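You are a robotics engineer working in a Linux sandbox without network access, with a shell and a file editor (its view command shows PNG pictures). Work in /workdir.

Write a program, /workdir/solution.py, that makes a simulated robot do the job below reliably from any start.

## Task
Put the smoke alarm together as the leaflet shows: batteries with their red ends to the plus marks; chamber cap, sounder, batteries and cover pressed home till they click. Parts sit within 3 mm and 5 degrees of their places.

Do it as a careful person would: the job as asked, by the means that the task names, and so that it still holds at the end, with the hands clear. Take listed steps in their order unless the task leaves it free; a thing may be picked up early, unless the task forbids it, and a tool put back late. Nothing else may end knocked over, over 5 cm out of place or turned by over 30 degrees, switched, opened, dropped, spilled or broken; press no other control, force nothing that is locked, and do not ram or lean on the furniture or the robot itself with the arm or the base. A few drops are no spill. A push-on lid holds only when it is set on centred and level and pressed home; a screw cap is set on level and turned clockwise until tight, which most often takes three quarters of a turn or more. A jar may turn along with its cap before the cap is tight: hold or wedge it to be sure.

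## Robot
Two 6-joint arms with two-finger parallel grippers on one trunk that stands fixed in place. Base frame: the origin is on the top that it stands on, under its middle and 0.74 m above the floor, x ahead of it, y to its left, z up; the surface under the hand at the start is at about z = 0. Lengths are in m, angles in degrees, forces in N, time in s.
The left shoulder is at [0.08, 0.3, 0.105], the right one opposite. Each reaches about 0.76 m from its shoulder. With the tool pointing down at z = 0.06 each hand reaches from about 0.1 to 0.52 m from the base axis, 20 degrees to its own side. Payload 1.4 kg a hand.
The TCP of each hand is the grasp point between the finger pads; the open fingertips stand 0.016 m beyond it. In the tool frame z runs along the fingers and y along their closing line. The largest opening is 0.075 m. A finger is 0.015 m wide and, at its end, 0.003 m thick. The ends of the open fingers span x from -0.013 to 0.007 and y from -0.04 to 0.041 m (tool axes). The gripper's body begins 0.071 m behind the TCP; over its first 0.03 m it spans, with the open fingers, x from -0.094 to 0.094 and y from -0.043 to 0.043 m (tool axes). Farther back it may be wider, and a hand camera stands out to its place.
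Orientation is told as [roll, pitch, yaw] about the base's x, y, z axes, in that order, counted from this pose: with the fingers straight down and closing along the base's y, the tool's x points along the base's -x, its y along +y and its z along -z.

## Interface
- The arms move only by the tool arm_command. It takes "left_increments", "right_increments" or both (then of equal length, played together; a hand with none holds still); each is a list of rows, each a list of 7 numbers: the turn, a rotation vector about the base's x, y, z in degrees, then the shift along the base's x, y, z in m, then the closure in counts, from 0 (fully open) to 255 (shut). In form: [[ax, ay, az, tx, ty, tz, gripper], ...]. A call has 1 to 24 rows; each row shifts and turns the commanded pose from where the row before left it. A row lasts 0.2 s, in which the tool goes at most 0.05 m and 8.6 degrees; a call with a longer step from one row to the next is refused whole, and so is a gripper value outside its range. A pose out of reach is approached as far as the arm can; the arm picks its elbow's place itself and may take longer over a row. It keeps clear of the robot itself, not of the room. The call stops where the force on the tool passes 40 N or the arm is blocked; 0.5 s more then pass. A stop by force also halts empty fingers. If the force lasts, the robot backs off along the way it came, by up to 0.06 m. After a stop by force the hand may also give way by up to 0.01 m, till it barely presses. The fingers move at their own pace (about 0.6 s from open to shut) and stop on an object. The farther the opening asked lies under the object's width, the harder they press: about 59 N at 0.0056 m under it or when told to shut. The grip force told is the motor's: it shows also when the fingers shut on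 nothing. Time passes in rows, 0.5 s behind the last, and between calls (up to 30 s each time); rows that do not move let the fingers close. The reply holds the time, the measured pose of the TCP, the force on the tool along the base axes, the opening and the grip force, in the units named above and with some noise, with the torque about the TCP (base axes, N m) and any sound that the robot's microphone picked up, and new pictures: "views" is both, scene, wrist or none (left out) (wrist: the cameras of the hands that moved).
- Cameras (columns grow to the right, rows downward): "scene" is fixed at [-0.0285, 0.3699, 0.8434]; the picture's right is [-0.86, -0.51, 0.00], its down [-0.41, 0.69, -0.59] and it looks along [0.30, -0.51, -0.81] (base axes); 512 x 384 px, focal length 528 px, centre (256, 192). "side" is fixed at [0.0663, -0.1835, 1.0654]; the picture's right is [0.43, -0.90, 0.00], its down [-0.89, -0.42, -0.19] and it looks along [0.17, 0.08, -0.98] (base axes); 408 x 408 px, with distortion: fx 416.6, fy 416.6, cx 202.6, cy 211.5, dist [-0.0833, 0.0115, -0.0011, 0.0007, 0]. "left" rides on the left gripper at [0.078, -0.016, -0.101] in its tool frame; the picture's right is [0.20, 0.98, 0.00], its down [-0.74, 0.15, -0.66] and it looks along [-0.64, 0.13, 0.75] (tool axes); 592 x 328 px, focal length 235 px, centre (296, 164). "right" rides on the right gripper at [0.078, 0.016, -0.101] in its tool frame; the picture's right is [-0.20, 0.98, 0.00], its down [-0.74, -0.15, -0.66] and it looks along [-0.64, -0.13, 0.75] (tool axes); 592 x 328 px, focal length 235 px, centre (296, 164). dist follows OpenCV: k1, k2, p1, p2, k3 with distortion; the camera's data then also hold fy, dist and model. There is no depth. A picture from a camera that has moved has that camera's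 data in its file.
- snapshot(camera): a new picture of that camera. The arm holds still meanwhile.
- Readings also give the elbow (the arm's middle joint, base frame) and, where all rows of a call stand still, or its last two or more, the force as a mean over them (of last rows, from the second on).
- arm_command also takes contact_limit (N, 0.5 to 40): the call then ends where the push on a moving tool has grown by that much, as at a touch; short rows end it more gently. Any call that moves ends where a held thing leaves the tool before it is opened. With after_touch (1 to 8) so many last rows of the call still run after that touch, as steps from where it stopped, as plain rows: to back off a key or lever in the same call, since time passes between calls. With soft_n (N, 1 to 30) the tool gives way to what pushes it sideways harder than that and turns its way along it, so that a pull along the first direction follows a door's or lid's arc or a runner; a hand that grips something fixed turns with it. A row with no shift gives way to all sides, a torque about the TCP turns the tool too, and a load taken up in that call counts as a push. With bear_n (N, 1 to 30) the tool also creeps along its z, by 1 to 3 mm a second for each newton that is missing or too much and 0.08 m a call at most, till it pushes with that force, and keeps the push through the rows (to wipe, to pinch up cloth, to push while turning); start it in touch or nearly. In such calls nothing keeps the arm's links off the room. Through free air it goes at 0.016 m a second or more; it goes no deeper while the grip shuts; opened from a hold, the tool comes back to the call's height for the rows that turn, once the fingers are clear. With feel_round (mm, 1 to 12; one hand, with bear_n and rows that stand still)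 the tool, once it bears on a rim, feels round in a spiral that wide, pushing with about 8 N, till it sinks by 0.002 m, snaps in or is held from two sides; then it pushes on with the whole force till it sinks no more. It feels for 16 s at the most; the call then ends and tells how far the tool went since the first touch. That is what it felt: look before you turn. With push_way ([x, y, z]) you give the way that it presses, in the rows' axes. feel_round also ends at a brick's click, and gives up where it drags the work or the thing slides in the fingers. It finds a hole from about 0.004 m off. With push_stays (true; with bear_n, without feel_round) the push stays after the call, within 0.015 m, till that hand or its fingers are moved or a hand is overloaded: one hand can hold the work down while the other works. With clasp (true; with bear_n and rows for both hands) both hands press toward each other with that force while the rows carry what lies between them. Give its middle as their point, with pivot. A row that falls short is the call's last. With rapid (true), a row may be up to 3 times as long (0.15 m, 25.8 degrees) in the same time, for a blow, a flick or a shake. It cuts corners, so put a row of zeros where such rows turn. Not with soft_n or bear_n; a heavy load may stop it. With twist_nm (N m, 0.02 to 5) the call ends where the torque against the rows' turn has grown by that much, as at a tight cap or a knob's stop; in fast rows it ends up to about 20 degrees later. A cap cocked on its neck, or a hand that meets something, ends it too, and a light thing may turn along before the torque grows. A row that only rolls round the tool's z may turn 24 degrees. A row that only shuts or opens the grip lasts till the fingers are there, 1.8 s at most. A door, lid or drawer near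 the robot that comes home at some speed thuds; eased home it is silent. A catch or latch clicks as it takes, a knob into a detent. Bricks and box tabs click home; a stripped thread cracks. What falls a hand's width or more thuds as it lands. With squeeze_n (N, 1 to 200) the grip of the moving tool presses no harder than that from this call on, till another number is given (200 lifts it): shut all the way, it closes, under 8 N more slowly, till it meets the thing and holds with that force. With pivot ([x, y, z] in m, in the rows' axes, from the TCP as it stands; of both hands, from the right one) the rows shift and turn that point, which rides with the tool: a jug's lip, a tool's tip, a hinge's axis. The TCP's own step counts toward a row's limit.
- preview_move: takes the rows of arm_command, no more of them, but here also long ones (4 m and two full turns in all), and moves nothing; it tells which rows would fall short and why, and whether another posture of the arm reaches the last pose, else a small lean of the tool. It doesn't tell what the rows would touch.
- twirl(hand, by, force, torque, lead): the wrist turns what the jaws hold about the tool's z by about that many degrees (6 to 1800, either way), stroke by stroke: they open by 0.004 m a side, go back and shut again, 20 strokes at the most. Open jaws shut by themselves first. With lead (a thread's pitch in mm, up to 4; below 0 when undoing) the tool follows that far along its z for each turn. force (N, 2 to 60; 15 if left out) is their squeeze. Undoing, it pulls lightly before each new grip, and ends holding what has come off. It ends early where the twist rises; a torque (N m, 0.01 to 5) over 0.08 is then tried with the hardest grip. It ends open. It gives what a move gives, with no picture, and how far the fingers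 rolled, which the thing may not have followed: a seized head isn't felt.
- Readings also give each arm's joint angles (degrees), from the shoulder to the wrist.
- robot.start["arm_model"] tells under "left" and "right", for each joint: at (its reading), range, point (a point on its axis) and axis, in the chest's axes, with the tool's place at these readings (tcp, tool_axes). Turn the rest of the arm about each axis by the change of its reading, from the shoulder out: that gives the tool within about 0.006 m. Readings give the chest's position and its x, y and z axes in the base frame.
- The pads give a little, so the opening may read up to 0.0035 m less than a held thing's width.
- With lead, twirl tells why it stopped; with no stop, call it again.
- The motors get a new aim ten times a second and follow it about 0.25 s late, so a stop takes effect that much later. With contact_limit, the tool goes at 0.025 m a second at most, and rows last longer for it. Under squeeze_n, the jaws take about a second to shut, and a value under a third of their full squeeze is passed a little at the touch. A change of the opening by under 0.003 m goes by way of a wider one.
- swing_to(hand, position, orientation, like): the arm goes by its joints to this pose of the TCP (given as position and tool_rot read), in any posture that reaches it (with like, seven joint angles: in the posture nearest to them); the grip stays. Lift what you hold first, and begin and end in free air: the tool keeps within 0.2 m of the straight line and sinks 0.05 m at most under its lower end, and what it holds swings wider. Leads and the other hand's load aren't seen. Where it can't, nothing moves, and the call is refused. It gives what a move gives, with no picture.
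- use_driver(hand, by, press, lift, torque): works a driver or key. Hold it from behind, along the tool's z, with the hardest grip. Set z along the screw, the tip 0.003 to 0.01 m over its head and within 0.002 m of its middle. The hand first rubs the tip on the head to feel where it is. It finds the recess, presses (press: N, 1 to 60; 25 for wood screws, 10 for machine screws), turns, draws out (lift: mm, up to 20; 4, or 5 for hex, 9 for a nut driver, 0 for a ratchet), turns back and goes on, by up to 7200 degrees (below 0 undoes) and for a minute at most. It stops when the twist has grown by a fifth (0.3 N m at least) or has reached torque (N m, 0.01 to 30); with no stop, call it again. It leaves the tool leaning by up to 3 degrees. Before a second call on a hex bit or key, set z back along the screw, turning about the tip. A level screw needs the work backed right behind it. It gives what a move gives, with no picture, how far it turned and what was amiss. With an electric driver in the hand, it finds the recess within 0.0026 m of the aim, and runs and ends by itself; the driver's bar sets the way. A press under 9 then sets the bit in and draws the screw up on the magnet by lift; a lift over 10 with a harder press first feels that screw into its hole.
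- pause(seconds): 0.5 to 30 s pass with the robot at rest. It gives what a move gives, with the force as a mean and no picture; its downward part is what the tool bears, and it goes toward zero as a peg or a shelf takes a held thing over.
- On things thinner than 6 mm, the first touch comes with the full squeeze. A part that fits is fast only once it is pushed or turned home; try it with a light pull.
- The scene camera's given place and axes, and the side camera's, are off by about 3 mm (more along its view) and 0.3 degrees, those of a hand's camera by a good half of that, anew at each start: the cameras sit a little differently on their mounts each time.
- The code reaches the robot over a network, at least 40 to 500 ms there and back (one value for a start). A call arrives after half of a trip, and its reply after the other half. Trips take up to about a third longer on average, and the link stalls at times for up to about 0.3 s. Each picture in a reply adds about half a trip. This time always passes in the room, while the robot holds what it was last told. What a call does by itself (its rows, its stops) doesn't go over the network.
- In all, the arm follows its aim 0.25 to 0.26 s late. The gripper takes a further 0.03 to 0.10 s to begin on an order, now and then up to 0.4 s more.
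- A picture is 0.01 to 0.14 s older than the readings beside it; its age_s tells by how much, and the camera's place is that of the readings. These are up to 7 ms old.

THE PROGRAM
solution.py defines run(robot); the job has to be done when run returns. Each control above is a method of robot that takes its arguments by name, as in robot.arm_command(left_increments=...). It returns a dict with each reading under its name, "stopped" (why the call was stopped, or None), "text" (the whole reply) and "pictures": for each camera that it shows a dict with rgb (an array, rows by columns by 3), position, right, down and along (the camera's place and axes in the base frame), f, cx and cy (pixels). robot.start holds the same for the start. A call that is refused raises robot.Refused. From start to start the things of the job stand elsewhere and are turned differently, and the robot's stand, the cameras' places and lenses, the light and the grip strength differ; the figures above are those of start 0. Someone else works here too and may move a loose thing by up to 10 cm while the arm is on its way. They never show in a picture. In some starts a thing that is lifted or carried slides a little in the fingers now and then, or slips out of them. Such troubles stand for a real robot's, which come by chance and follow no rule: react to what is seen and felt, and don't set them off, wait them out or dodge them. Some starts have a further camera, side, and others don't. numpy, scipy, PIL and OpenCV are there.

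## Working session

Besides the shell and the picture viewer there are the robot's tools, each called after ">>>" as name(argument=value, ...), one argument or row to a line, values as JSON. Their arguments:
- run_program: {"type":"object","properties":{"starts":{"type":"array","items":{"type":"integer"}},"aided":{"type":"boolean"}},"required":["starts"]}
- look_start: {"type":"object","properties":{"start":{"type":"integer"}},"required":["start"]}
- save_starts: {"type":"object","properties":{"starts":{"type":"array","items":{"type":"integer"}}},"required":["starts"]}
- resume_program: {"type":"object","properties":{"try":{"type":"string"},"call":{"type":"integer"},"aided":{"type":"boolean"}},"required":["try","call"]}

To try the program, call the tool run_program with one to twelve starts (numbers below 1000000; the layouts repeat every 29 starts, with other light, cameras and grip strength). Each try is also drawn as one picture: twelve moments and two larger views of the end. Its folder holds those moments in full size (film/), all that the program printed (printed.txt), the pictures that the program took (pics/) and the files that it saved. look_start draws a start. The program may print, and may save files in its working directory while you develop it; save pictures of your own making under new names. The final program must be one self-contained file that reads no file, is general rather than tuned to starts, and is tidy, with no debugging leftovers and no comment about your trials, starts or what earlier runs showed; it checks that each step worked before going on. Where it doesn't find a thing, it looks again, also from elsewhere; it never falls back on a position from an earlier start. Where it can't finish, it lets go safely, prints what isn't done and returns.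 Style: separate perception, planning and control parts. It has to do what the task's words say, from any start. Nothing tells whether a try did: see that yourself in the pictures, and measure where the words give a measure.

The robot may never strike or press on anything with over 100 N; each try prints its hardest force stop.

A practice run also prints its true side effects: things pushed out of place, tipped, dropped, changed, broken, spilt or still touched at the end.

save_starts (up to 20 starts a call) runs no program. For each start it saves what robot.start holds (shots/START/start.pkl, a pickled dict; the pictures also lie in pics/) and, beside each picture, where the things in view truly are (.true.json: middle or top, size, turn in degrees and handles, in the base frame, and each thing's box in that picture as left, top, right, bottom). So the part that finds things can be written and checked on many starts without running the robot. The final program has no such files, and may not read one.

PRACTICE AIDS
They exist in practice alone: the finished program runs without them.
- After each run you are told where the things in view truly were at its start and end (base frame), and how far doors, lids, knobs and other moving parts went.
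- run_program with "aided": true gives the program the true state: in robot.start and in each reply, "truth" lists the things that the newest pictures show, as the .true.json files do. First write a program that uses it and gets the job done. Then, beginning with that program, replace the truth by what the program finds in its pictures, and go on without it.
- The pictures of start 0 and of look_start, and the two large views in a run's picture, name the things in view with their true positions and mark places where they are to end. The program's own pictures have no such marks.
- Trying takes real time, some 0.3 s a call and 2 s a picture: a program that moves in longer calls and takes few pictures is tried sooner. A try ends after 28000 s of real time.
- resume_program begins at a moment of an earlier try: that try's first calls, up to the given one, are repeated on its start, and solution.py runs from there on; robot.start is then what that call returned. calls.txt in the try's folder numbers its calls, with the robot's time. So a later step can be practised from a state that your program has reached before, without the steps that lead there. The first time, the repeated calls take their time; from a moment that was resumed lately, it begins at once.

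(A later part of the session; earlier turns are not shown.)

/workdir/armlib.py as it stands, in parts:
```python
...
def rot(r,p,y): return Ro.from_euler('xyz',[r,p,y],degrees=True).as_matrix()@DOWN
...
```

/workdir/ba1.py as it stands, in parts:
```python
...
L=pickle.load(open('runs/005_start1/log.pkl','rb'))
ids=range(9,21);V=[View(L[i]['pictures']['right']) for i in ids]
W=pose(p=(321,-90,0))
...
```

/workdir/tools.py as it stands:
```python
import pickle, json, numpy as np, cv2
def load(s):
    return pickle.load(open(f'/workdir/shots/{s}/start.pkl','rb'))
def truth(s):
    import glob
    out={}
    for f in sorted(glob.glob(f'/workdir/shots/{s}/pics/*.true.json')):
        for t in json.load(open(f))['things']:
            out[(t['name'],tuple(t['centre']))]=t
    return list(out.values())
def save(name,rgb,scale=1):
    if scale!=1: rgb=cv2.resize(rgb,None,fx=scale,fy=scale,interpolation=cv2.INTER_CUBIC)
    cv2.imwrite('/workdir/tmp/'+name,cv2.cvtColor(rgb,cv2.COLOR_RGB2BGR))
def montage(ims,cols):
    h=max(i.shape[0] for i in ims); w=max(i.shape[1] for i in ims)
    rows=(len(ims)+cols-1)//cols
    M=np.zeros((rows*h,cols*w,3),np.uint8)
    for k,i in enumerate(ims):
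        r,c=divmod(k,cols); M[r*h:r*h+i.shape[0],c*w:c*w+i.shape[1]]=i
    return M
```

>>> run_program(
  starts=[0,10,4,15],
  aided=true,
)

```text
start 0: the program ran to its end; ended at 85 s after 57 calls; force stops 1, the hardest at 55 N; side effects: none; picture: runs/006_start0/film.png
truly, at the start (base frame, m): circuit board middle [0.252, -0.23, 0.013], turned 44.0 degrees; insect screen middle [0.095, -0.014, 0.005], turned 168.0 degrees; red test plunger middle [0.225, 0.164, 0.022], turned -65.0 degrees; chamber cap middle [0.202, 0.113, 0.006], turned 44.0 degrees; sounder middle [0.397, 0.027, 0.008], turned -58.0 degrees; blue battery middle [0.286, -0.334, 0.007], turned 104.0 degrees; blue battery middle [0.531, -0.083, 0.007], turned 51.0 degrees; alarm cover middle [0.594, -0.237, 0.027], turned 132.0 degrees; battery rest middle [0.382, -0.219, 0.006], turned -45.0 degrees; leaflet middle [0.529, 0.136, 0.133], turned -46.0 degrees
truly, at the end (base frame, m): circuit board middle [0.253, -0.229, 0.013], turned 44.0 degrees; insect screen middle [0.095, -0.014, 0.005], turned 168.0 degrees; red test plunger middle [0.225, 0.164, 0.022], turned -65.0 degrees; chamber cap middle [0.202, 0.113, 0.006], turned 44.0 degrees; sounder middle [0.422, -0.112, 0.008], turned -111.0 degrees; blue battery middle [0.191, -0.261, 0.007], turned -23.0 degrees; blue battery middle [0.44, -0.222, 0.007], turned 43.0 degrees; alarm cover middle [0.238, -0.37, 0.027], turned 105.0 degrees; battery rest middle [0.382, -0.219, 0.006], turned -45.0 degrees; leaflet middle [0.52, -0.171, 0.143], turned -79.0 degrees
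p 0.0748 0.1 ['stops so far: 2, the hardest at 55 N']
43 fine r t 61.9 cmd [ 0.2868 -0.0486  0.078 ] err [ 32.2 -96.   44.1] [  0.3   1.1 -41.3] F [-2.6, -1.6, -2.1] op 0.0748 0.0 ['stops so far: 2, the hardest at 55 N']
44 fine r t 62.7 cmd [ 0.2868 -0.0486  0.08  ] err [ 32.8 -95.5  45.4] [  0.5   0.9 -41.3] F [-2.9, -2.0, -2.7] op 0.0748 0.0 ['stops so far: 2, the hardest at 55 N']
45 fing r t 64.3 cmd [ 0.2868 -0.0486  0.08  ] err [ 33.  -95.5  45.9] [  0.5   0.8 -41.2] F [-1.0, -1.6, -1.3] op 0.0508 0.0 ['stops so far: 2, the hardest at 55 N']
46 fing r t 65.9 cmd [ 0.2868 -0.0486  0.08  ] err [ 33.1 -95.5  45.9] [  0.5   0.8 -41.2] F [-0.8, -1.0, -1.8] op 0.0372 0.0 ['stops so far: 2, the hardest at 55 N']
47 fing r t 67.5 cmd [ 0.2868 -0.0486  0.08  ] err [ 33.1 -95.3  45.7] [  0.5   0.8 -41.2] F [-1.8, -1.5, -1.6] op 0.028 0.1 ['stops so far: 2, the hardest at 55 N']
48 fing r t 69.2 cmd [ 0.2868 -0.0486  0.08  ] err [ 33.1 -95.2  45.8] [  0.5   0.8 -41.2] F [-0.9, -2.0, -2.0] op 0.0149 0.0 ['stops so far: 2, the hardest at 55 N']
49 fing r t 70.8 cmd [ 0.2868 -0.0486  0.08  ] err [ 33.2 -95.1  45.8] [  0.5   0.8 -41.2] F [-0.7, -0.8, -0.6] op 0.0003 45.9 ['stops so far: 2, the hardest at 55 N']
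50  r t 72.7 cmd [ 0.28 -0.33  0.15] err [78.1 18.3 16.7] [  0.4   0.1 -20.3] F [-1.5, 0.9, -2.3] op 0.0748 0.0 ['right hand out of reach, approached as far as the arm can: row 6 (row 6: joint 4 at its end (1 is at the shoulder); short by 0.034 m and 5.0 degrees)', 'stops so far: 2, the hardest at 55 N']
51  r t 73.7 cmd [ 0.286 -0.334  0.12 ] err [78.7 18.6 22.9] [  0.3  -0.2 -19.5] F [3.9, -0.1, 3.4] op 0.0748 0.0 ['stops so far: 2, the hardest at 55 N']
52 blue battery r t 76.3 cmd [ 0.286 -0.334  0.045] err [76.4 22.  23.3] [  0.9   0.2 -19.3] F [1.6, 0.0, 2.4] op 0.0748 0.0 ['stops so far: 2, the hardest at 55 N']
53 blue battery r t 78.9 cmd [ 0.3157 -0.3385  0.045 ] err [77.4 14.2 23.3] [  0.1  -0.8 -21.5] F [-1.2, -0.8, 1.0] op 0.0747 0.0 ['stops so far: 2, the hardest at 55 N']
54 blue battery r t 81.6 cmd [ 0.2764 -0.3516  0.045 ] err [78.  16.8 18.4] [ -0.    0.9 -20.8] F [2.1, 0.0, 0.5] op 0.0748 0.2 ['stops so far: 2, the hardest at 55 N']
55  r t 82.4 cmd [ 0.2764 -0.3516  0.075 ] err [76.  16.8 12.8] [ -0.1   1.4 -20.8] F [0.7, -0.8, -2.2] op 0.0748 0.0 ['stops so far: 2, the hardest at 55 N']
56  r t 84.6 cmd [ 0.28 -0.33  0.15] err [78.  17.6 19.2] [  0.2  -0.4 -19.7] F [0.9, 0.2, 0.3] op 0.0748 0.0 ['stops so far: 2, the hardest at 55 N']

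start 10: the program ran to its end; ended at 97 s after 59 calls; force stops 0; side effects: none; picture: runs/006_start10/film.png
truly, at the start (base frame, m): circuit board middle [0.218, 0.448, 0.013], turned 26.0 degrees; insect screen middle [0.279, 0.357, 0.005], turned 91.0 degrees; red test plunger middle [0.44, 0.423, 0.022], turned 62.0 degrees; chamber cap middle [0.416, 0.351, 0.006], turned -22.0 degrees; sounder middle [0.435, 0.262, 0.008], turned 80.0 degrees; blue battery middle [0.176, 0.334, 0.007], turned 135.0 degrees; blue battery middle [0.136, 0.03, 0.007], turned -4.0 degrees; alarm cover middle [0.318, -0.146, 0.027], turned 178.0 degrees; leaflet middle [0.577, 0.119, 0.133], turned -93.0 degrees; battery rest middle [0.265, 0.025, 0.006], turned -90.0 degrees; white pizza box lid flap middle [0.21, -0.682, 0.002], turned to 0.0 degrees (shut 90.0, open 0.0)
truly, at the end (base frame, m): circuit board middle [0.218, 0.448, 0.013], turned 26.0 degrees; insect screen middle [0.279, 0.357, 0.005], turned 91.0 degrees; red test plunger middle [0.44, 0.423, 0.022], turned 62.0 degrees; chamber cap middle [0.416, 0.351, 0.006], turned -22.0 degrees; sounder middle [0.435, 0.262, 0.008], turned 80.0 degrees; blue battery middle [0.176, 0.334, 0.007], turned 135.0 degrees; blue battery middle [0.136, 0.03, 0.007], turned -4.0 degrees; alarm cover middle [0.318, -0.146, 0.027], turned 178.0 degrees; battery rest middle [0.265, 0.025, 0.006], turned -90.0 degrees; leaflet middle [0.592, 0.126, 0.133], turned -96.0 degrees; white pizza box lid flap middle [0.21, -0.682, 0.002], turned to 0.0 degrees (shut 90.0, open 0.0)
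truly, parts that move: white pizza box lid flap turns from 90 (shut) to 0 (open) degrees: 0 at the start, 0 to 0 on the way, 0 at the end
err [-1.8 -0.8 -5. ] [0.3 0.9 0. ] F [-0.3, 0.9, -1.2] op 0.0509 0.1 []
38 fing l t 49.3 cmd [0.317 0.21  0.08 ] err [-1.6 -0.9 -4.1] [0.1 0.6 0. ] F [0.4, -1.2, -0.9] op 0.037 0.1 []
39 fing l t 51.0 cmd [0.317 0.21  0.08 ] err [-2.2 -0.7 -4. ] [0.2 0.8 0. ] F [-1.4, 0.4, -1.0] op 0.028 0.1 []
40 fing l t 52.5 cmd [0.317 0.21  0.08 ] err [-1.4 -1.  -3.5] [0.2 0.7 0. ] F [-1.0, -0.6, -0.9] op 0.0152 0.1 []
41 fing l t 54.2 cmd [0.317 0.21  0.08 ] err [-1.3 -1.  -3.5] [0.1 0.7 0. ] F [0.2, 0.1, -1.1] op 0.0001 45.7 []
42  l t 55.6 cmd [0.28 0.33 0.15] err [-1.6  1.9 -2.3] [ 0.3  0.9 -0.2] F [1.8, -0.1, -0.6] op 0.0749 0.0 []
43 base r t 60.1 cmd [0.3073 0.1833 0.13  ] err [-0.   0.8  0.7] [ 0.4 -0.   0.5] F [3.4, 6.4, 2.1] op 0.0751 0.0 []
44 base r t 62.4 cmd [0.3327 0.1824 0.12  ] err [ 1.8 -0.8 -9.3] [-0.8  0.8 -0.4] F [2.3, 5.0, 1.4] op 0.0751 0.0 []
45 base r t 65.8 cmd [0.2918 0.2033 0.12  ] err [-2.7  0.4 -5. ] [-0.8  0.1  0.7] F [-1.3, -1.4, -1.8] op 0.0751 0.0 []
46  r t 70.3 cmd [ 0.28 -0.33  0.15] err [3.9 1.8 0.5] [-0.3 -0.1 -0. ] F [4.0, 1.3, 1.0] op 0.0751 0.2 []
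47  l t 71.9 cmd [0.435 0.262 0.12 ] err [1.7 2.9 1.9] [ 0.  -0.9 -0.1] F [-7.1, -0.4, -3.2] op 0.0749 0.1 []
48 sounder l t 74.5 cmd [0.435 0.262 0.05 ] err [-0.5  1.6 -3.3] [0.2 0.9 0.7] F [5.0, 0.0, 0.9] op 0.0749 0.0 []
49 sounder l t 77.2 cmd [0.4648 0.259  0.05  ] err [-0.3 -2.2  2.2] [-0.2 -0.6 -0.6] F [-4.2, 0.7, -1.8] op 0.0749 0.1 []
50 sounder l t 79.9 cmd [0.4263 0.244  0.05  ] err [-1.3 -2.3 -3.6] [-0.2  0.8 -0.7] F [2.1, -0.8, 1.2] op 0.0749 0.1 []
51  l t 80.8 cmd [0.4263 0.244  0.08  ] err [-2.6 -1.9 -8.9] [-0.2  1.  -0.6] F [0.7, 0.3, -1.8] op 0.0749 0.1 []
52  l t 83.2 cmd [0.28 0.33 0.15] err [ 4.  -1.4 -0.2] [0. 0. 0.] F [0.3, -1.6, -0.1] op 0.0749 0.1 []
53  r t 85.0 cmd [ 0.318 -0.146  0.12 ] err [-1.5 -3.2 -0.7] [-0.1  0.4  0.2] F [-1.3, -2.1, 0.2] op 0.0751 0.0 []
54 alarm cover r t 87.7 cmd [ 0.318 -0.146  0.11 ] err [-0.6  1.5 -2.1] [-0.2  0.8  0.9] F [2.8, 2.0, 1.3] op 0.0751 0.1 []
55 alarm cover r t 90.4 cmd [ 0.3438 -0.1306  0.11  ] err [ 0.  -0.1  1.3] [ 0.2 -0.2 -0.7] F [-1.3, -1.3, -0.7] op 0.0751 0.0 []
56 alarm cover r t 93.1 cmd [ 0.3218 -0.1656  0.11  ] err [ 1.4 -1.6 -1.2] [-0.4  0.5 -0.8] F [2.5, 2.5, 1.8] op 0.0751 0.0 []
57  r t 93.9 cmd [ 0.3218 -0.1656  0.14  ] err [ 0.8 -2.2 -5.6] [-0.6  0.8 -0.7] F [-2.1, -0.6, -1.1] op 0.0751 0.0 []
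58  r t 97.2 cmd [ 0.28 -0.33  0.15] err [3.6 0.6 0.2] [-0.2 -0.1  0.8] F [4.5, -0.7, 1.8] op 0.0751 0.0 []

start 4: the program ran to its end; ended at 105 s after 63 calls; force stops 0; side effects: none; picture: runs/006_start4/film.png
truly, at the start (base frame, m): circuit board middle [0.48, 0.015, 0.013], turned 166.0 degrees; insect screen middle [0.144, -0.084, 0.005], turned -27.0 degrees; red test plunger middle [0.457, -0.073, 0.022], turned 55.0 degrees; chamber cap middle [0.343, 0.083, 0.006], turned -125.0 degrees; sounder middle [0.328, 0.151, 0.008], turned -165.0 degrees; blue battery middle [0.282, -0.044, 0.007], turned 102.0 degrees; blue battery middle [0.126, -0.156, 0.007], turned 21.0 degrees; alarm cover middle [0.379, -0.525, 0.027], turned -91.0 degrees; battery rest middle [0.265, -0.375, 0.006], turned -90.0 degrees; leaflet middle [0.618, -0.268, 0.133], turned -90.0 degrees
truly, at the end (base frame, m): circuit board middle [0.48, 0.015, 0.013], turned 166.0 degrees; insect screen middle [0.144, -0.084, 0.005], turned -27.0 degrees; red test plunger middle [0.457, -0.073, 0.022], turned 55.0 degrees; chamber cap middle [0.343, 0.083, 0.006], turned -125.0 degrees; sounder middle [0.328, 0.151, 0.008], turned -165.0 degrees; blue battery middle [0.282, -0.044, 0.007], turned 102.0 degrees; blue battery middle [0.126, -0.156, 0.007], turned 21.0 degrees; alarm cover middle [0.379, -0.525, 0.027], turned -91.0 degrees; battery rest middle [0.265, -0.375, 0.006], turned -90.0 degrees; leaflet middle [0.618, -0.268, 0.133], turned -90.0 degrees
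0.7, -1.3, -0.9] op 0.0368 0.0 []
43 fing r t 62.6 cmd [ 0.317 -0.19   0.08 ] err [-1.1 -1.8 -2.9] [-0.3  0.6 -0.1] F [-1.5, -0.5, -0.9] op 0.0278 0.0 []
44 fing r t 64.2 cmd [ 0.317 -0.19   0.08 ] err [-1.1 -1.7 -2.8] [-0.3  0.6 -0.1] F [-1.7, -1.1, -0.7] op 0.0151 0.1 []
45 fing r t 65.8 cmd [ 0.317 -0.19   0.08 ] err [-0.9 -1.8 -2.8] [-0.3  0.6 -0.1] F [-0.8, -0.6, -1.7] op 0.0 42.0 []
46  r t 67.4 cmd [ 0.28 -0.33  0.15] err [-0.2  1.1 -4.6] [-0.1  0.6 -0.5] F [1.0, 0.1, -0.8] op 0.0748 0.0 []
47  l t 69.2 cmd [0.328 0.151 0.12 ] err [-3.5  1.3  2.9] [0.  0.2 0.1] F [-4.4, 3.3, -1.9] op 0.0751 0.0 []
48 sounder l t 71.7 cmd [0.328 0.151 0.05 ] err [ 0.   0.3 -1.3] [0.5 0.5 0.8] F [1.5, -1.0, 0.0] op 0.0751 0.2 []
49 sounder l t 74.3 cmd [0.3542 0.1364 0.05  ] err [-0.6 -2.   2.1] [-0.2 -0.5 -0.7] F [-3.2, 2.2, -0.5] op 0.0751 0.1 []
50 sounder l t 77.0 cmd [0.3129 0.1379 0.05  ] err [-1.6 -0.7 -2.3] [ 0.4  1.  -0.8] F [3.2, -2.4, 0.7] op 0.0751 0.1 []
51  l t 77.8 cmd [0.3129 0.1379 0.08  ] err [-2.   0.3 -5.7] [ 0.3  0.9 -0.7] F [0.3, -0.5, -1.7] op 0.0751 0.0 []
52  l t 79.5 cmd [0.28 0.33 0.15] err [ 0.6 -2.4 -3.7] [ 0.1  0.9 -0.1] F [0.1, -1.4, -0.8] op 0.0751 0.1 []
unreachable [np.float64(0.379), np.float64(-0.525), 0.12]
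53 alarm cover r t 83.1 cmd [ 0.379 -0.525  0.11 ] err [-1.6  3.5  1.5] [-0.   0.3  0.7] F [1.4, -1.5, 0.5] op 0.0748 0.0 []
unreachable [ 0.4035 -0.5423  0.11  ]
54 alarm cover r t 87.5 cmd [ 0.3626 -0.5364  0.11  ] err [-0.2 -1.4 -3.9] [ 0.3  0.4 -0.6] F [2.6, -2.5, 0.4] op 0.0748 0.0 []
55  r t 88.3 cmd [ 0.3626 -0.5364  0.14  ] err [-1.7  0.  -5.5] [ 0.5  0.7 -0.5] F [-3.4, 1.1, -3.5] op 0.0748 0.0 []
56  r t 90.3 cmd [ 0.28 -0.33  0.15] err [ 0.9 -0.7  0.7] [ 0.3 -0.2  0.3] F [2.8, -0.6, 1.8] op 0.0748 0.1 []
57  r t 92.7 cmd [ 0.282 -0.044  0.12 ] err [-1.3 -2.4  1.3] [0.3 0.2 0.5] F [-3.7, -4.1, -2.2] op 0.0748 0.1 []
58 blue battery r t 95.2 cmd [ 0.282 -0.044  0.045] err [-1.8  0.7 -3.1] [-0.3  0.4  0.8] F [2.3, 2.9, 0.5] op 0.0748 0.0 []
59 blue battery r t 97.8 cmd [ 0.3017 -0.0213  0.045 ] err [-0.3 -2.3  0.7] [ 0.3 -0.1 -0.7] F [-2.4, -2.8, -1.0] op 0.0748 0.1 []
60 blue battery r t 100.5 cmd [ 0.2917 -0.0615  0.045 ] err [ 0.9 -0.7 -3.3] [-0.6  0.6 -0.6] F [2.3, 2.8, 0.6] op 0.0748 0.1 []
61  r t 101.2 cmd [ 0.2917 -0.0615  0.075 ] err [-0.1 -3.  -7.1] [-1.   0.8 -0.5] F [0.0, -0.5, -2.6] op 0.0748 0.0 []
62  r t 104.8 cmd [ 0.28 -0.33  0.15] err [ 3.6 -0.5 -0.9] [-0.4 -0.1  0.8] F [4.3, 0.1, 2.1] op 0.0748 0.1 []

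start 15: the program ran to its end; ended at 111 s after 65 calls; force stops 0; side effects: none; picture: runs/006_start15/film.png
truly, at the start (base frame, m): circuit board middle [0.365, 0.168, 0.013], turned 13.0 degrees; insect screen middle [0.186, -0.04, 0.005], turned 63.0 degrees; red test plunger middle [0.161, 0.198, 0.022], turned -174.0 degrees; chamber cap middle [0.173, 0.025, 0.006], turned 165.0 degrees; sounder middle [0.438, 0.264, 0.008], turned 59.0 degrees; blue battery middle [0.127, -0.108, 0.007], turned 122.0 degrees; blue battery middle [0.36, -0.296, 0.007], turned 170.0 degrees; alarm cover middle [0.392, -0.472, 0.027], turned 28.0 degrees; battery rest middle [0.265, -0.275, 0.006], turned -90.0 degrees; leaflet middle [0.591, -0.068, 0.133], turned -95.0 degrees
truly, at the end (base frame, m): circuit board middle [0.365, 0.168, 0.013], turned 13.0 degrees; insect screen middle [0.186, -0.04, 0.005], turned 63.0 degrees; red test plunger middle [0.161, 0.198, 0.022], turned -174.0 degrees; chamber cap middle [0.173, 0.025, 0.006], turned 165.0 degrees; sounder middle [0.438, 0.264, 0.008], turned 59.0 degrees; blue battery middle [0.127, -0.108, 0.007], turned 122.0 degrees; blue battery middle [0.36, -0.296, 0.007], turned 170.0 degrees; alarm cover middle [0.392, -0.472, 0.027], turned 28.0 degrees; battery rest middle [0.265, -0.275, 0.006], turned -90.0 degrees; leaflet middle [0.591, -0.068, 0.133], turned -95.0 degrees
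.9 cmd [ 0.317 -0.09   0.08 ] err [-0.3 -1.6 -2.8] [-0.1  0.2 -0.1] F [-0.3, 0.5, -0.4] op 0.028 0.1 []
44 fing r t 67.5 cmd [ 0.317 -0.09   0.08 ] err [-0.8 -1.9 -2.5] [-0.3  0.3 -0.1] F [-0.2, -0.9, -1.1] op 0.0151 0.0 []
45 fing r t 68.9 cmd [ 0.317 -0.09   0.08 ] err [-0.5 -1.9 -2.5] [-0.3  0.3 -0.1] F [0.0, -0.4, -0.2] op 0.0 41.6 []
46  r t 71.2 cmd [ 0.28 -0.33  0.15] err [ 4.9  0.5 -2.2] [-0.2 -0.4 -0. ] F [3.2, -0.8, 2.7] op 0.0752 0.0 []
47  l t 72.8 cmd [0.438 0.264 0.12 ] err [-2.9  2.3  1.7] [ 0.   0.  -0.4] F [0.3, 0.6, 0.4] op 0.0751 0.0 []
48 sounder l t 75.4 cmd [0.438 0.264 0.05 ] err [-1.5  0.4 -3.3] [0.1 0.8 0.7] F [2.6, -0.2, 0.2] op 0.0751 0.0 []
49 sounder l t 78.0 cmd [0.4679 0.2612 0.05  ] err [ 0.7 -1.3  3.3] [-0.1 -0.5 -0.7] F [0.6, 0.4, 0.6] op 0.0751 0.0 []
50 sounder l t 80.7 cmd [0.4294 0.2459 0.05  ] err [ 0.4 -0.7 -3.6] [ 0.1  0.9 -0.8] F [4.0, -0.6, 0.6] op 0.0751 0.0 []
51  l t 81.5 cmd [0.4294 0.2459 0.08  ] err [-1.1 -0.7 -8.4] [ 0.1  1.3 -0.8] F [-1.1, -0.2, -1.6] op 0.0751 0.0 []
52  l t 83.9 cmd [0.28 0.33 0.15] err [ 5.  -1.3 -1. ] [ 0.2 -0.4  0.6] F [3.5, -0.2, 2.6] op 0.0751 0.0 []
53  r t 85.7 cmd [ 0.392 -0.472  0.12 ] err [ 1.4  1.2 -0.3] [-0.5 -0.4  0.6] F [-6.2, 3.1, -2.9] op 0.0752 0.1 []
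54 alarm cover r t 88.2 cmd [ 0.392 -0.472  0.11 ] err [ 0.4  1.2 -3.6] [0.4 0.7 0.5] F [2.5, -1.9, 1.9] op 0.0752 0.1 []
unreachable [ 0.4186 -0.4858  0.11  ]
55 alarm cover r t 92.7 cmd [ 0.3773 -0.4855  0.11  ] err [ 0.5 -1.1 -3.9] [ 0.3  0.7 -0.4] F [3.4, -1.7, 0.8] op 0.0752 0.0 []
56  r t 93.5 cmd [ 0.3773 -0.4855  0.14  ] err [-0.3 -0.3 -5.4] [ 0.3  0.6 -0.3] F [-3.7, 1.4, -2.8] op 0.0752 0.1 []
57  r t 95.3 cmd [ 0.28 -0.33  0.15] err [ 2.  -2.2 -0.7] [0.2 0.6 0.3] F [2.1, -0.4, 2.5] op 0.0752 0.2 []
58  r t 97.7 cmd [ 0.127 -0.108  0.12 ] err [1.6 0.5 0.7] [-0.1  0.3  0.1] F [0.1, 1.0, 0.2] op 0.0752 0.1 []
59 blue battery r t 100.2 cmd [ 0.127 -0.108  0.045] err [-0.1  0.9 -0.3] [-0.1  0.3  0.6] F [0.3, 4.4, 2.2] op 0.0752 0.1 []
60 blue battery r t 102.9 cmd [ 0.1369 -0.0797  0.045 ] err [-2.  -3.3 -0.6] [-0.4  0.4 -0.7] F [-0.8, -3.6, -0.2] op 0.0752 0.0 []
61 blue battery r t 105.5 cmd [ 0.1425 -0.1207  0.045 ] err [ 0.4  2.1 -0.8] [ 0.3  0.  -0.3] F [0.3, 2.5, 0.5] op 0.0752 0.1 []
62  r t 106.3 cmd [ 0.1425 -0.1207  0.075 ] err [-0.2 -2.4 -4.9] [-0.5  0.2 -0.2] F [0.3, -0.1, -3.0] op 0.0752 0.0 []
63  r t 110.5 cmd [ 0.28 -0.33  0.15] err [-0.3 -0.4 -1.9] [-0.2 -0.2  0.7] F [-1.2, 0.5, -2.6] op 0.0752 0.0 []
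```

```bash
cd /workdir; ls runs
```

```text
002_start1
004_start1
005_start1
006_start0
006_start10
006_start15
006_start4
```

View /workdir/runs/006_start0/film.png

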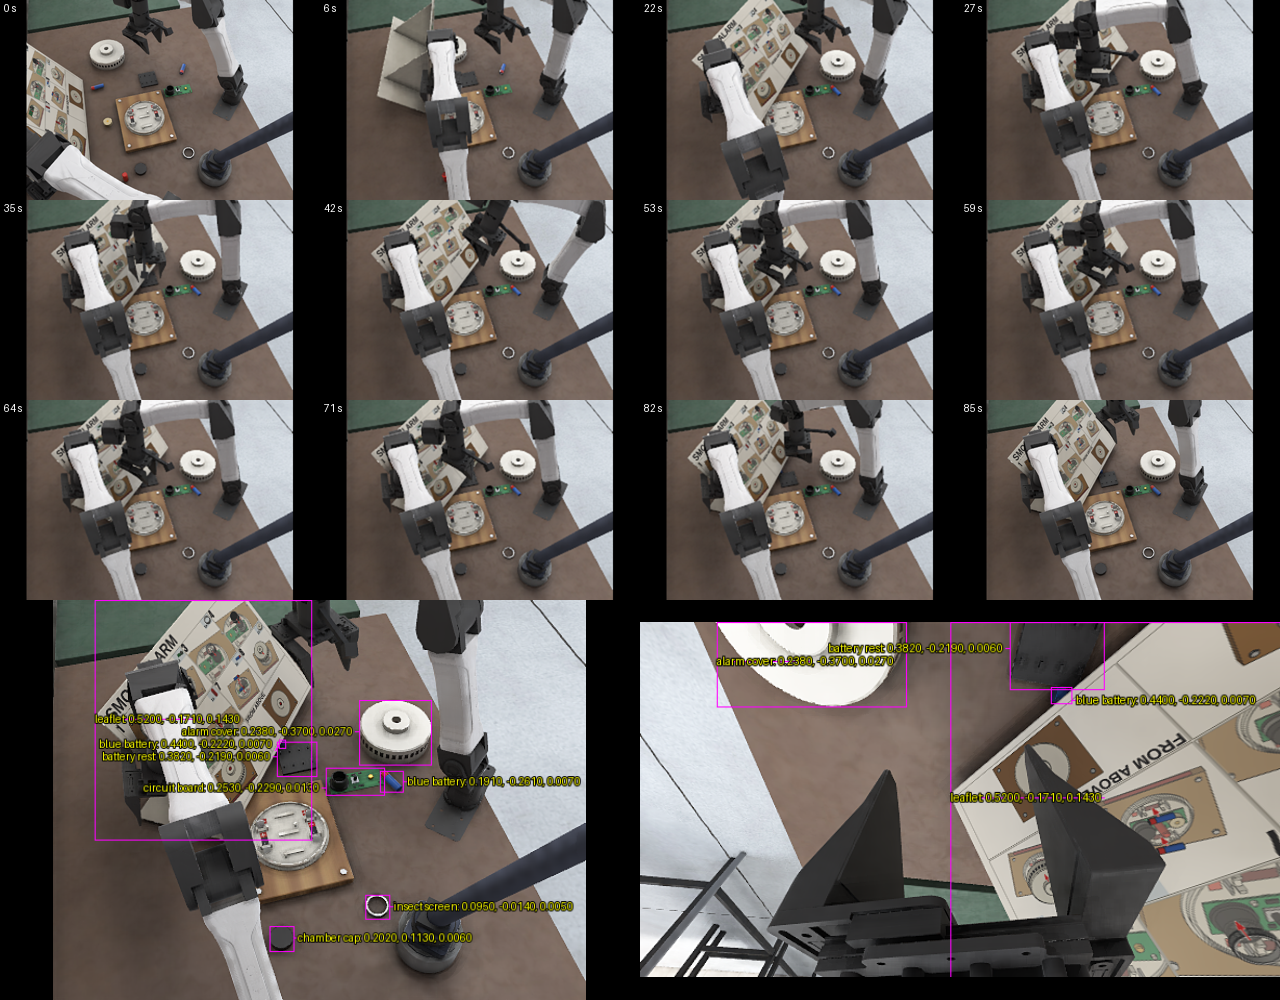

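```bash
cd /workdir; cut -c1-260 runs/006_start0/printed.txt | head -8; python3 -c "
import pickle
for s in (0,10):
  L=pickle.load(open(f'runs/006_start{s}/log.pkl','rb'));last=None
  for i,d in enumerate(L[:-1]):
    for t in d.get('truth',[]):
        if t['name']=='leaflet' and t['centre']!=last: last=t['centre'];print(s,i,last,d[d['hand']+'_position'],d[d['hand']+'_tool_rot'])
" | head -12
```

```text
board [ 0.2908 -0.0486] 45.0
0  l t 1.4 cmd [0.28 0.33 0.15] err [-1.  -1.9 -1.3] [ 0.1 -0.5  0.2] F [-2.3, 0.8, -2.2] op 0.075 0.1 []
1  r t 2.8 cmd [ 0.28 -0.33  0.15] err [ 2.1  1.8 -0.3] [ 0.3  0.4 -0.2] F [4.5, 1.0, 3.2] op 0.0748 0.1 []
unreachable [ 0.2908 -0.0486  0.14  ]
2 base l t 6.2 cmd [ 0.2908 -0.0486  0.08  ] err [46.8 26.9 33.1] [  2.2 -12.8   6.5] F [-0.2, 10.9, 6.5] op 0.0751 0.9 []
3 base l t 8.5 cmd [ 0.3107 -0.0508  0.08  ] err [ 7.6 -1.   2.1] [-0.1 -2.3 -0.4] F [-1.8, 1.8, -1.0] op 0.075 0.1 []
4 base l t 10.8 cmd [ 0.2908 -0.0486  0.08  ] err [28.9 12.3 -9.6] [  5.4 -12.2 -47.1] F [0.1, -0.6, -0.5] op 0.075 0.1 ['stops so far: 1', 'stopped in row 8 (left hand): the arm was blocked (hand on something outside); the commanded pose is now the measured o
unreachable [ 0.2709 -0.0463  0.12  ]
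0 0 [0.529, 0.136, 0.133] [0.279, 0.3281, 0.1487] [0.1, -0.5, 0.2]
0 2 [0.532, -0.186, 0.162] [0.3376, -0.0217, 0.1131] [11.6, -5.9, -50.6]
0 3 [0.597, -0.067, 0.16] [0.3183, -0.0518, 0.0821] [0.2, -2.3, -6.9]
0 4 [0.596, -0.049, 0.157] [0.3197, -0.0363, 0.0704] [0.9, -12.9, -3.9]
0 5 [0.541, -0.204, 0.155] [0.4285, 0.0517, 0.0979] [23.7, 2.9, -84.5]
0 6 [0.412, -0.215, 0.184] [0.4553, 0.049, 0.128] [32.4, 8.1, -123.6]
0 7 [0.456, -0.187, 0.152] [0.4342, 0.0816, 0.1066] [32.1, -10.5, -100.4]
0 8 [0.48, -0.171, 0.147] [0.3767, 0.1022, 0.1749] [12.1, -21.3, -38.7]
0 9 [0.488, -0.183, 0.145] [0.4181, 0.051, 0.1236] [16.8, -8.2, -39.4]
0 10 [0.491, -0.183, 0.144] [0.4295, 0.0598, 0.1282] [16.9, -9.6, -37.7]
0 52 [0.493, -0.183, 0.144] [0.3624, -0.312, 0.0683] [-0.2, 0.9, -97.9]
0 53 [0.519, -0.171, 0.143] [0.3931, -0.3243, 0.0683] [0.3, -0.7, -30.1]
```

```bash
cd /workdir
cat > t.py <<'E'
from tools import *
def top(p,res=.003,z=0):
    X,Y=np.meshgrid(np.arange(.9,-.2,-res),np.arange(.9,-.9,-res),indexing='ij')
    Q=(np.dstack([X,Y,0*X+z])-p['position'])@np.c_[p['right'],p['down'],p['along']]
    x=Q[...,0]/Q[...,2];y=Q[...,1]/Q[...,2]
    if 'dist' in p:
        r2=x*x+y*y;k=1+p['dist'][0]*r2+p['dist'][1]*r2*r2;x=x*k;y=y*k
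    im=cv2.remap(p['rgb'],(x*p['f']+p['cx']-.5).astype('f4'),(y*p['f']+p['cy']-.5).astype('f4'),1)
    for gx in np.arange(0,.9,.1):
        for gy in np.arange(-.8,.9,.1): cv2.circle(im,(int((.9-gy)/res),int((.9-gx)/res)),3 if abs(gx)+abs(gy)<.01 else 1,(0,255,255),-1)
    return im
o=[]
for s,c in ((2,'scene'),(6,'scene'),(9,'scene'),(13,'scene'),(25,'scene'),(23,'scene'),(27,'scene'),(29,'side'),(12,'scene'),(20,'scene'),(28,'side'),(19,'side')):
    im=top(load(s)['pictures'][c]);cv2.putText(im,str(s),(5,20),0,0.7,(255,255,0),2);o.append(im)
save('a.png',montage(o,3))
E
python3 t.py
```

```text
(no output)
```

View /workdir/tmp/a.png

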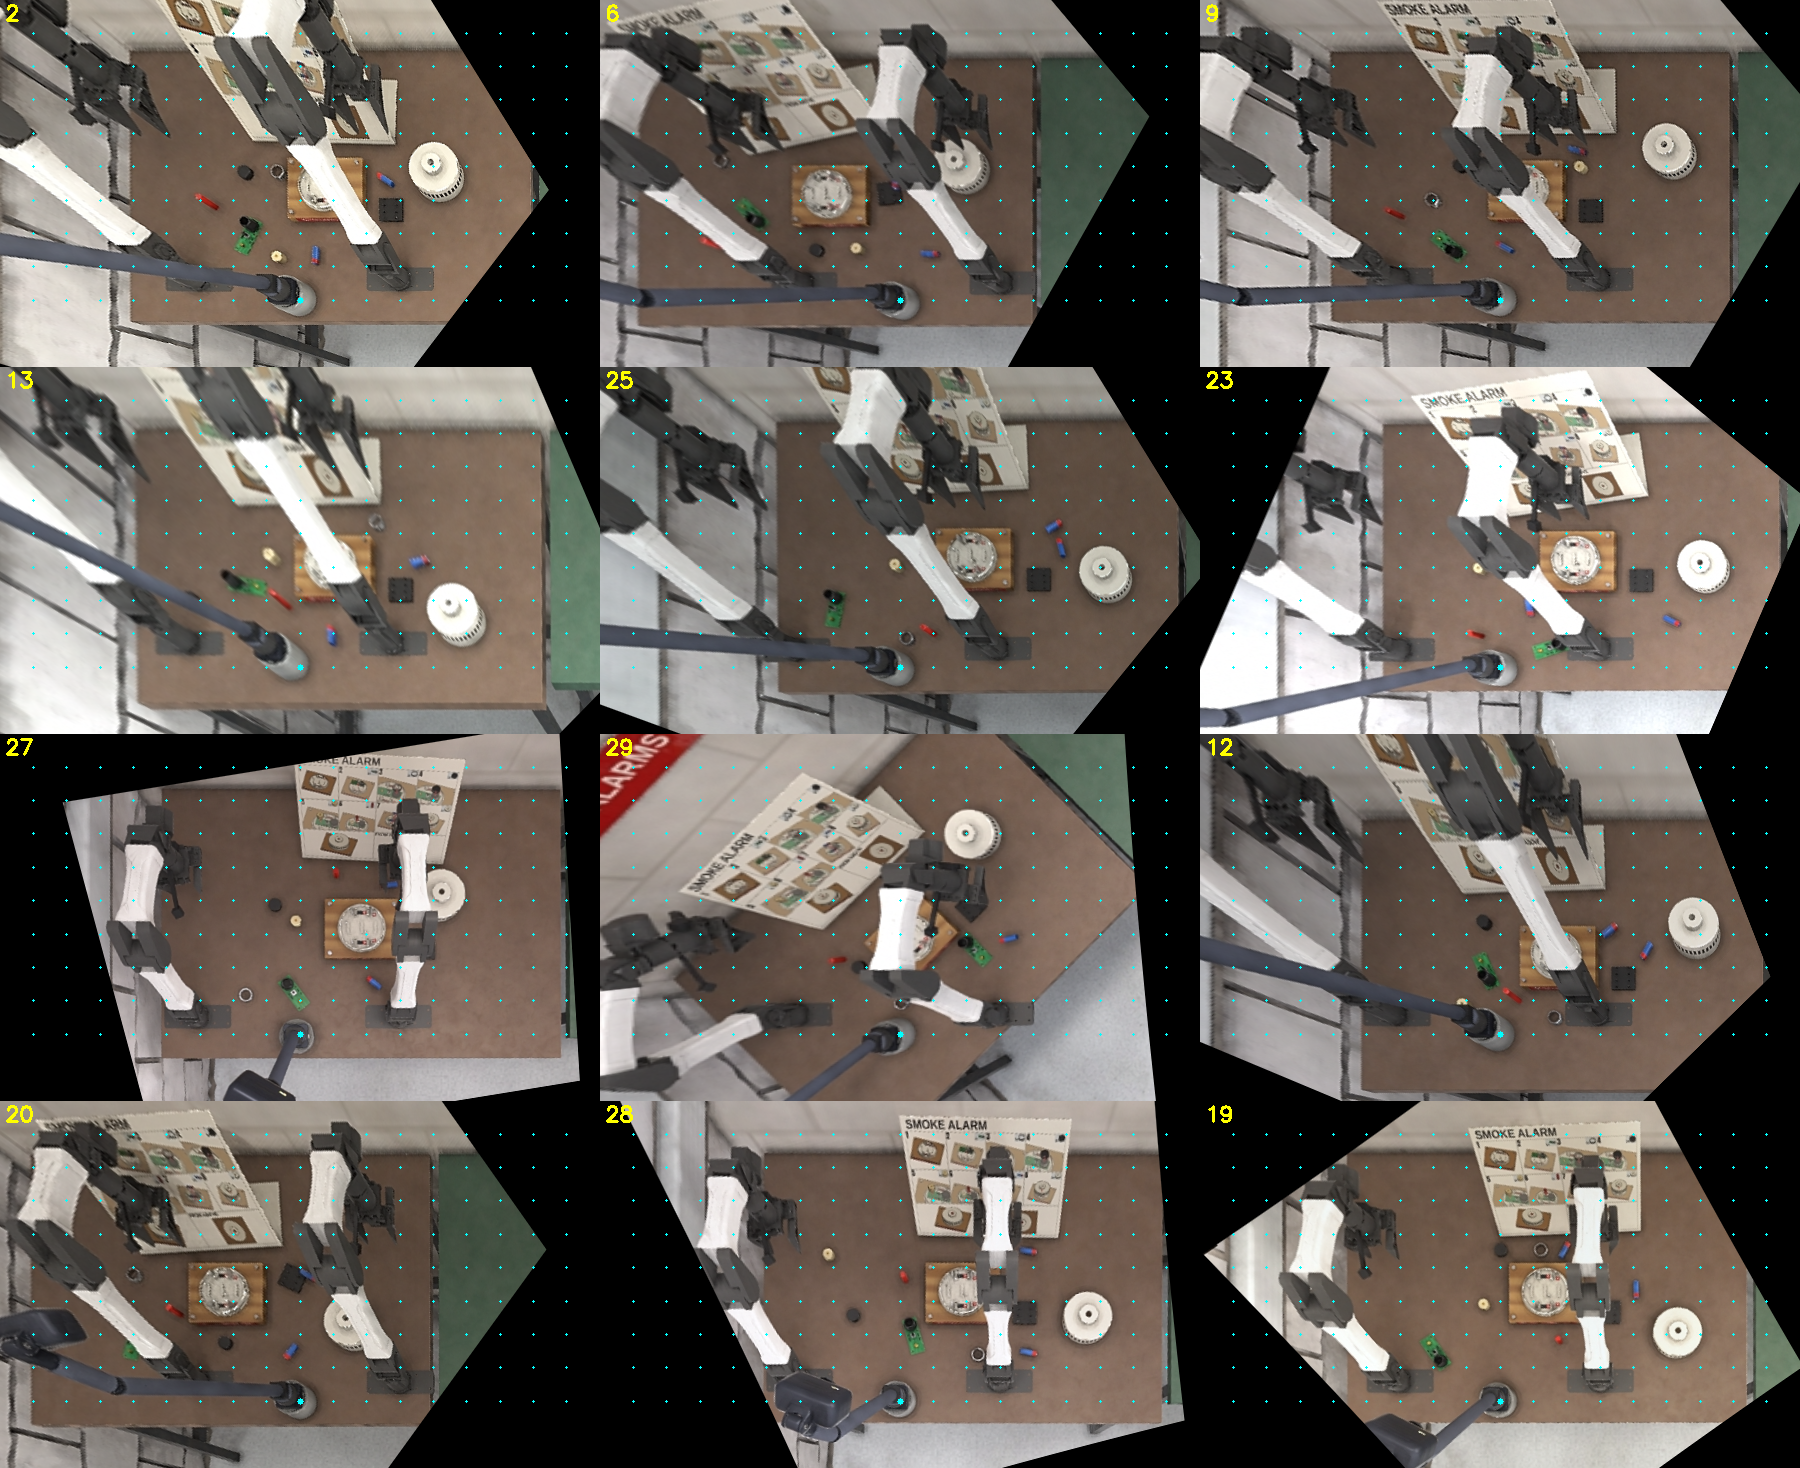

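```bash
cd /workdir
cat > t.py <<'E'
from tools import *
from armlib import *
g=np.arange(-.16,.16,.004);gz=np.arange(-.30,.03,.004)
X,Y,Z=np.meshgrid(g,g,gz,indexing='ij');P=np.stack([X,Y,Z],-1).reshape(-1,3)
bad=np.zeros(len(P));n=np.zeros(len(P))
for s in range(40):
    st=load(s);h='right';W=P@rot(*st[h+'_tool_rot']).T+st[h+'_position']
    for c in('scene','side'):
        p=st['pictures'][c];Q=(W-p['position'])@np.c_[p['right'],p['down'],p['along']]
        x=Q[:,0]/Q[:,2];y=Q[:,1]/Q[:,2]
        if 'dist' in p:
            r2=x*x+y*y;k=1+p['dist'][0]*r2+p['dist'][1]*r2*r2;x=x*k;y=y*k
        u=(x*p['f']+p['cx']).astype(int);v=(y*p['f']+p['cy']).astype(int)
        im=p['rgb'].astype(float);H,Wd=im.shape[:2];ok=(u>=0)&(u<Wd)&(v>=0)&(v<H)
        w=np.percentile(im.reshape(-1,3),92,axis=0);im=im/w
        dark=(im.mean(2)<.5)&(np.abs(im[...,0]-im[...,2])<.07)&(np.abs(im[...,0]-im[...,1])<.06)
        n[ok]+=1;bad[ok]+=~dark[v[ok],u[ok]]
f=(1-bad/np.maximum(n,1)).reshape(X.shape)
o=[]
for ax in (1,0):
    im=cv2.applyColorMap((np.clip((f.max(ax).T-.4)/.45,0,1)*255).astype('u1'),cv2.COLORMAP_VIRIDIS)[...,::-1];im=cv2.resize(im,None,fx=6,fy=6,interpolation=0)
    for a in np.arange(-.15,.16,.05):
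        for b in np.arange(-.3,.02,.05): cv2.circle(im,(int((a+.162)*1500),int((b+.302)*1500)),5 if abs(a)+abs(b)<1e-3 else 2,(255,0,0),-1)
    o.append(im)
im=cv2.applyColorMap((np.clip((f[:,:,gz>-.13].max(2).T-.4)/.45,0,1)*255).astype('u1'),cv2.COLORMAP_VIRIDIS)[...,::-1];im=cv2.resize(im,None,fx=6,fy=6,interpolation=0)
for a in np.arange(-.15,.16,.05):
    for b in np.arange(-.15,.16,.05): cv2.circle(im,(int((a+.162)*1500),int((b+.162)*1500)),5 if abs(a)+abs(b)<1e-3 else 2,(255,0,0),-1)
o.append(im)
L=pickle.load(open('runs/006_start4/log.pkl','rb'))
o+=[cv2.resize(load(0)['pictures']['scene']['rgb'][0:120,170:300],(480,443),interpolation=2),cv2.resize(load(4)['pictures']['scene']['rgb'][0:150,170:320],(480,480),interpolation=2),cv2.resize(load(10)['pictures']['scene']['rgb'][20:180,160:320],(480,480),interpolation=2)]
save('a.png',montage(o,3))
save('b.png',montage([d['pictures'][d['hand']]['rgb'] for d in L if d['tag'] in('fing','sounder','alarm cover')],3))
E
python3 t.py
```

```text
(no output)
```

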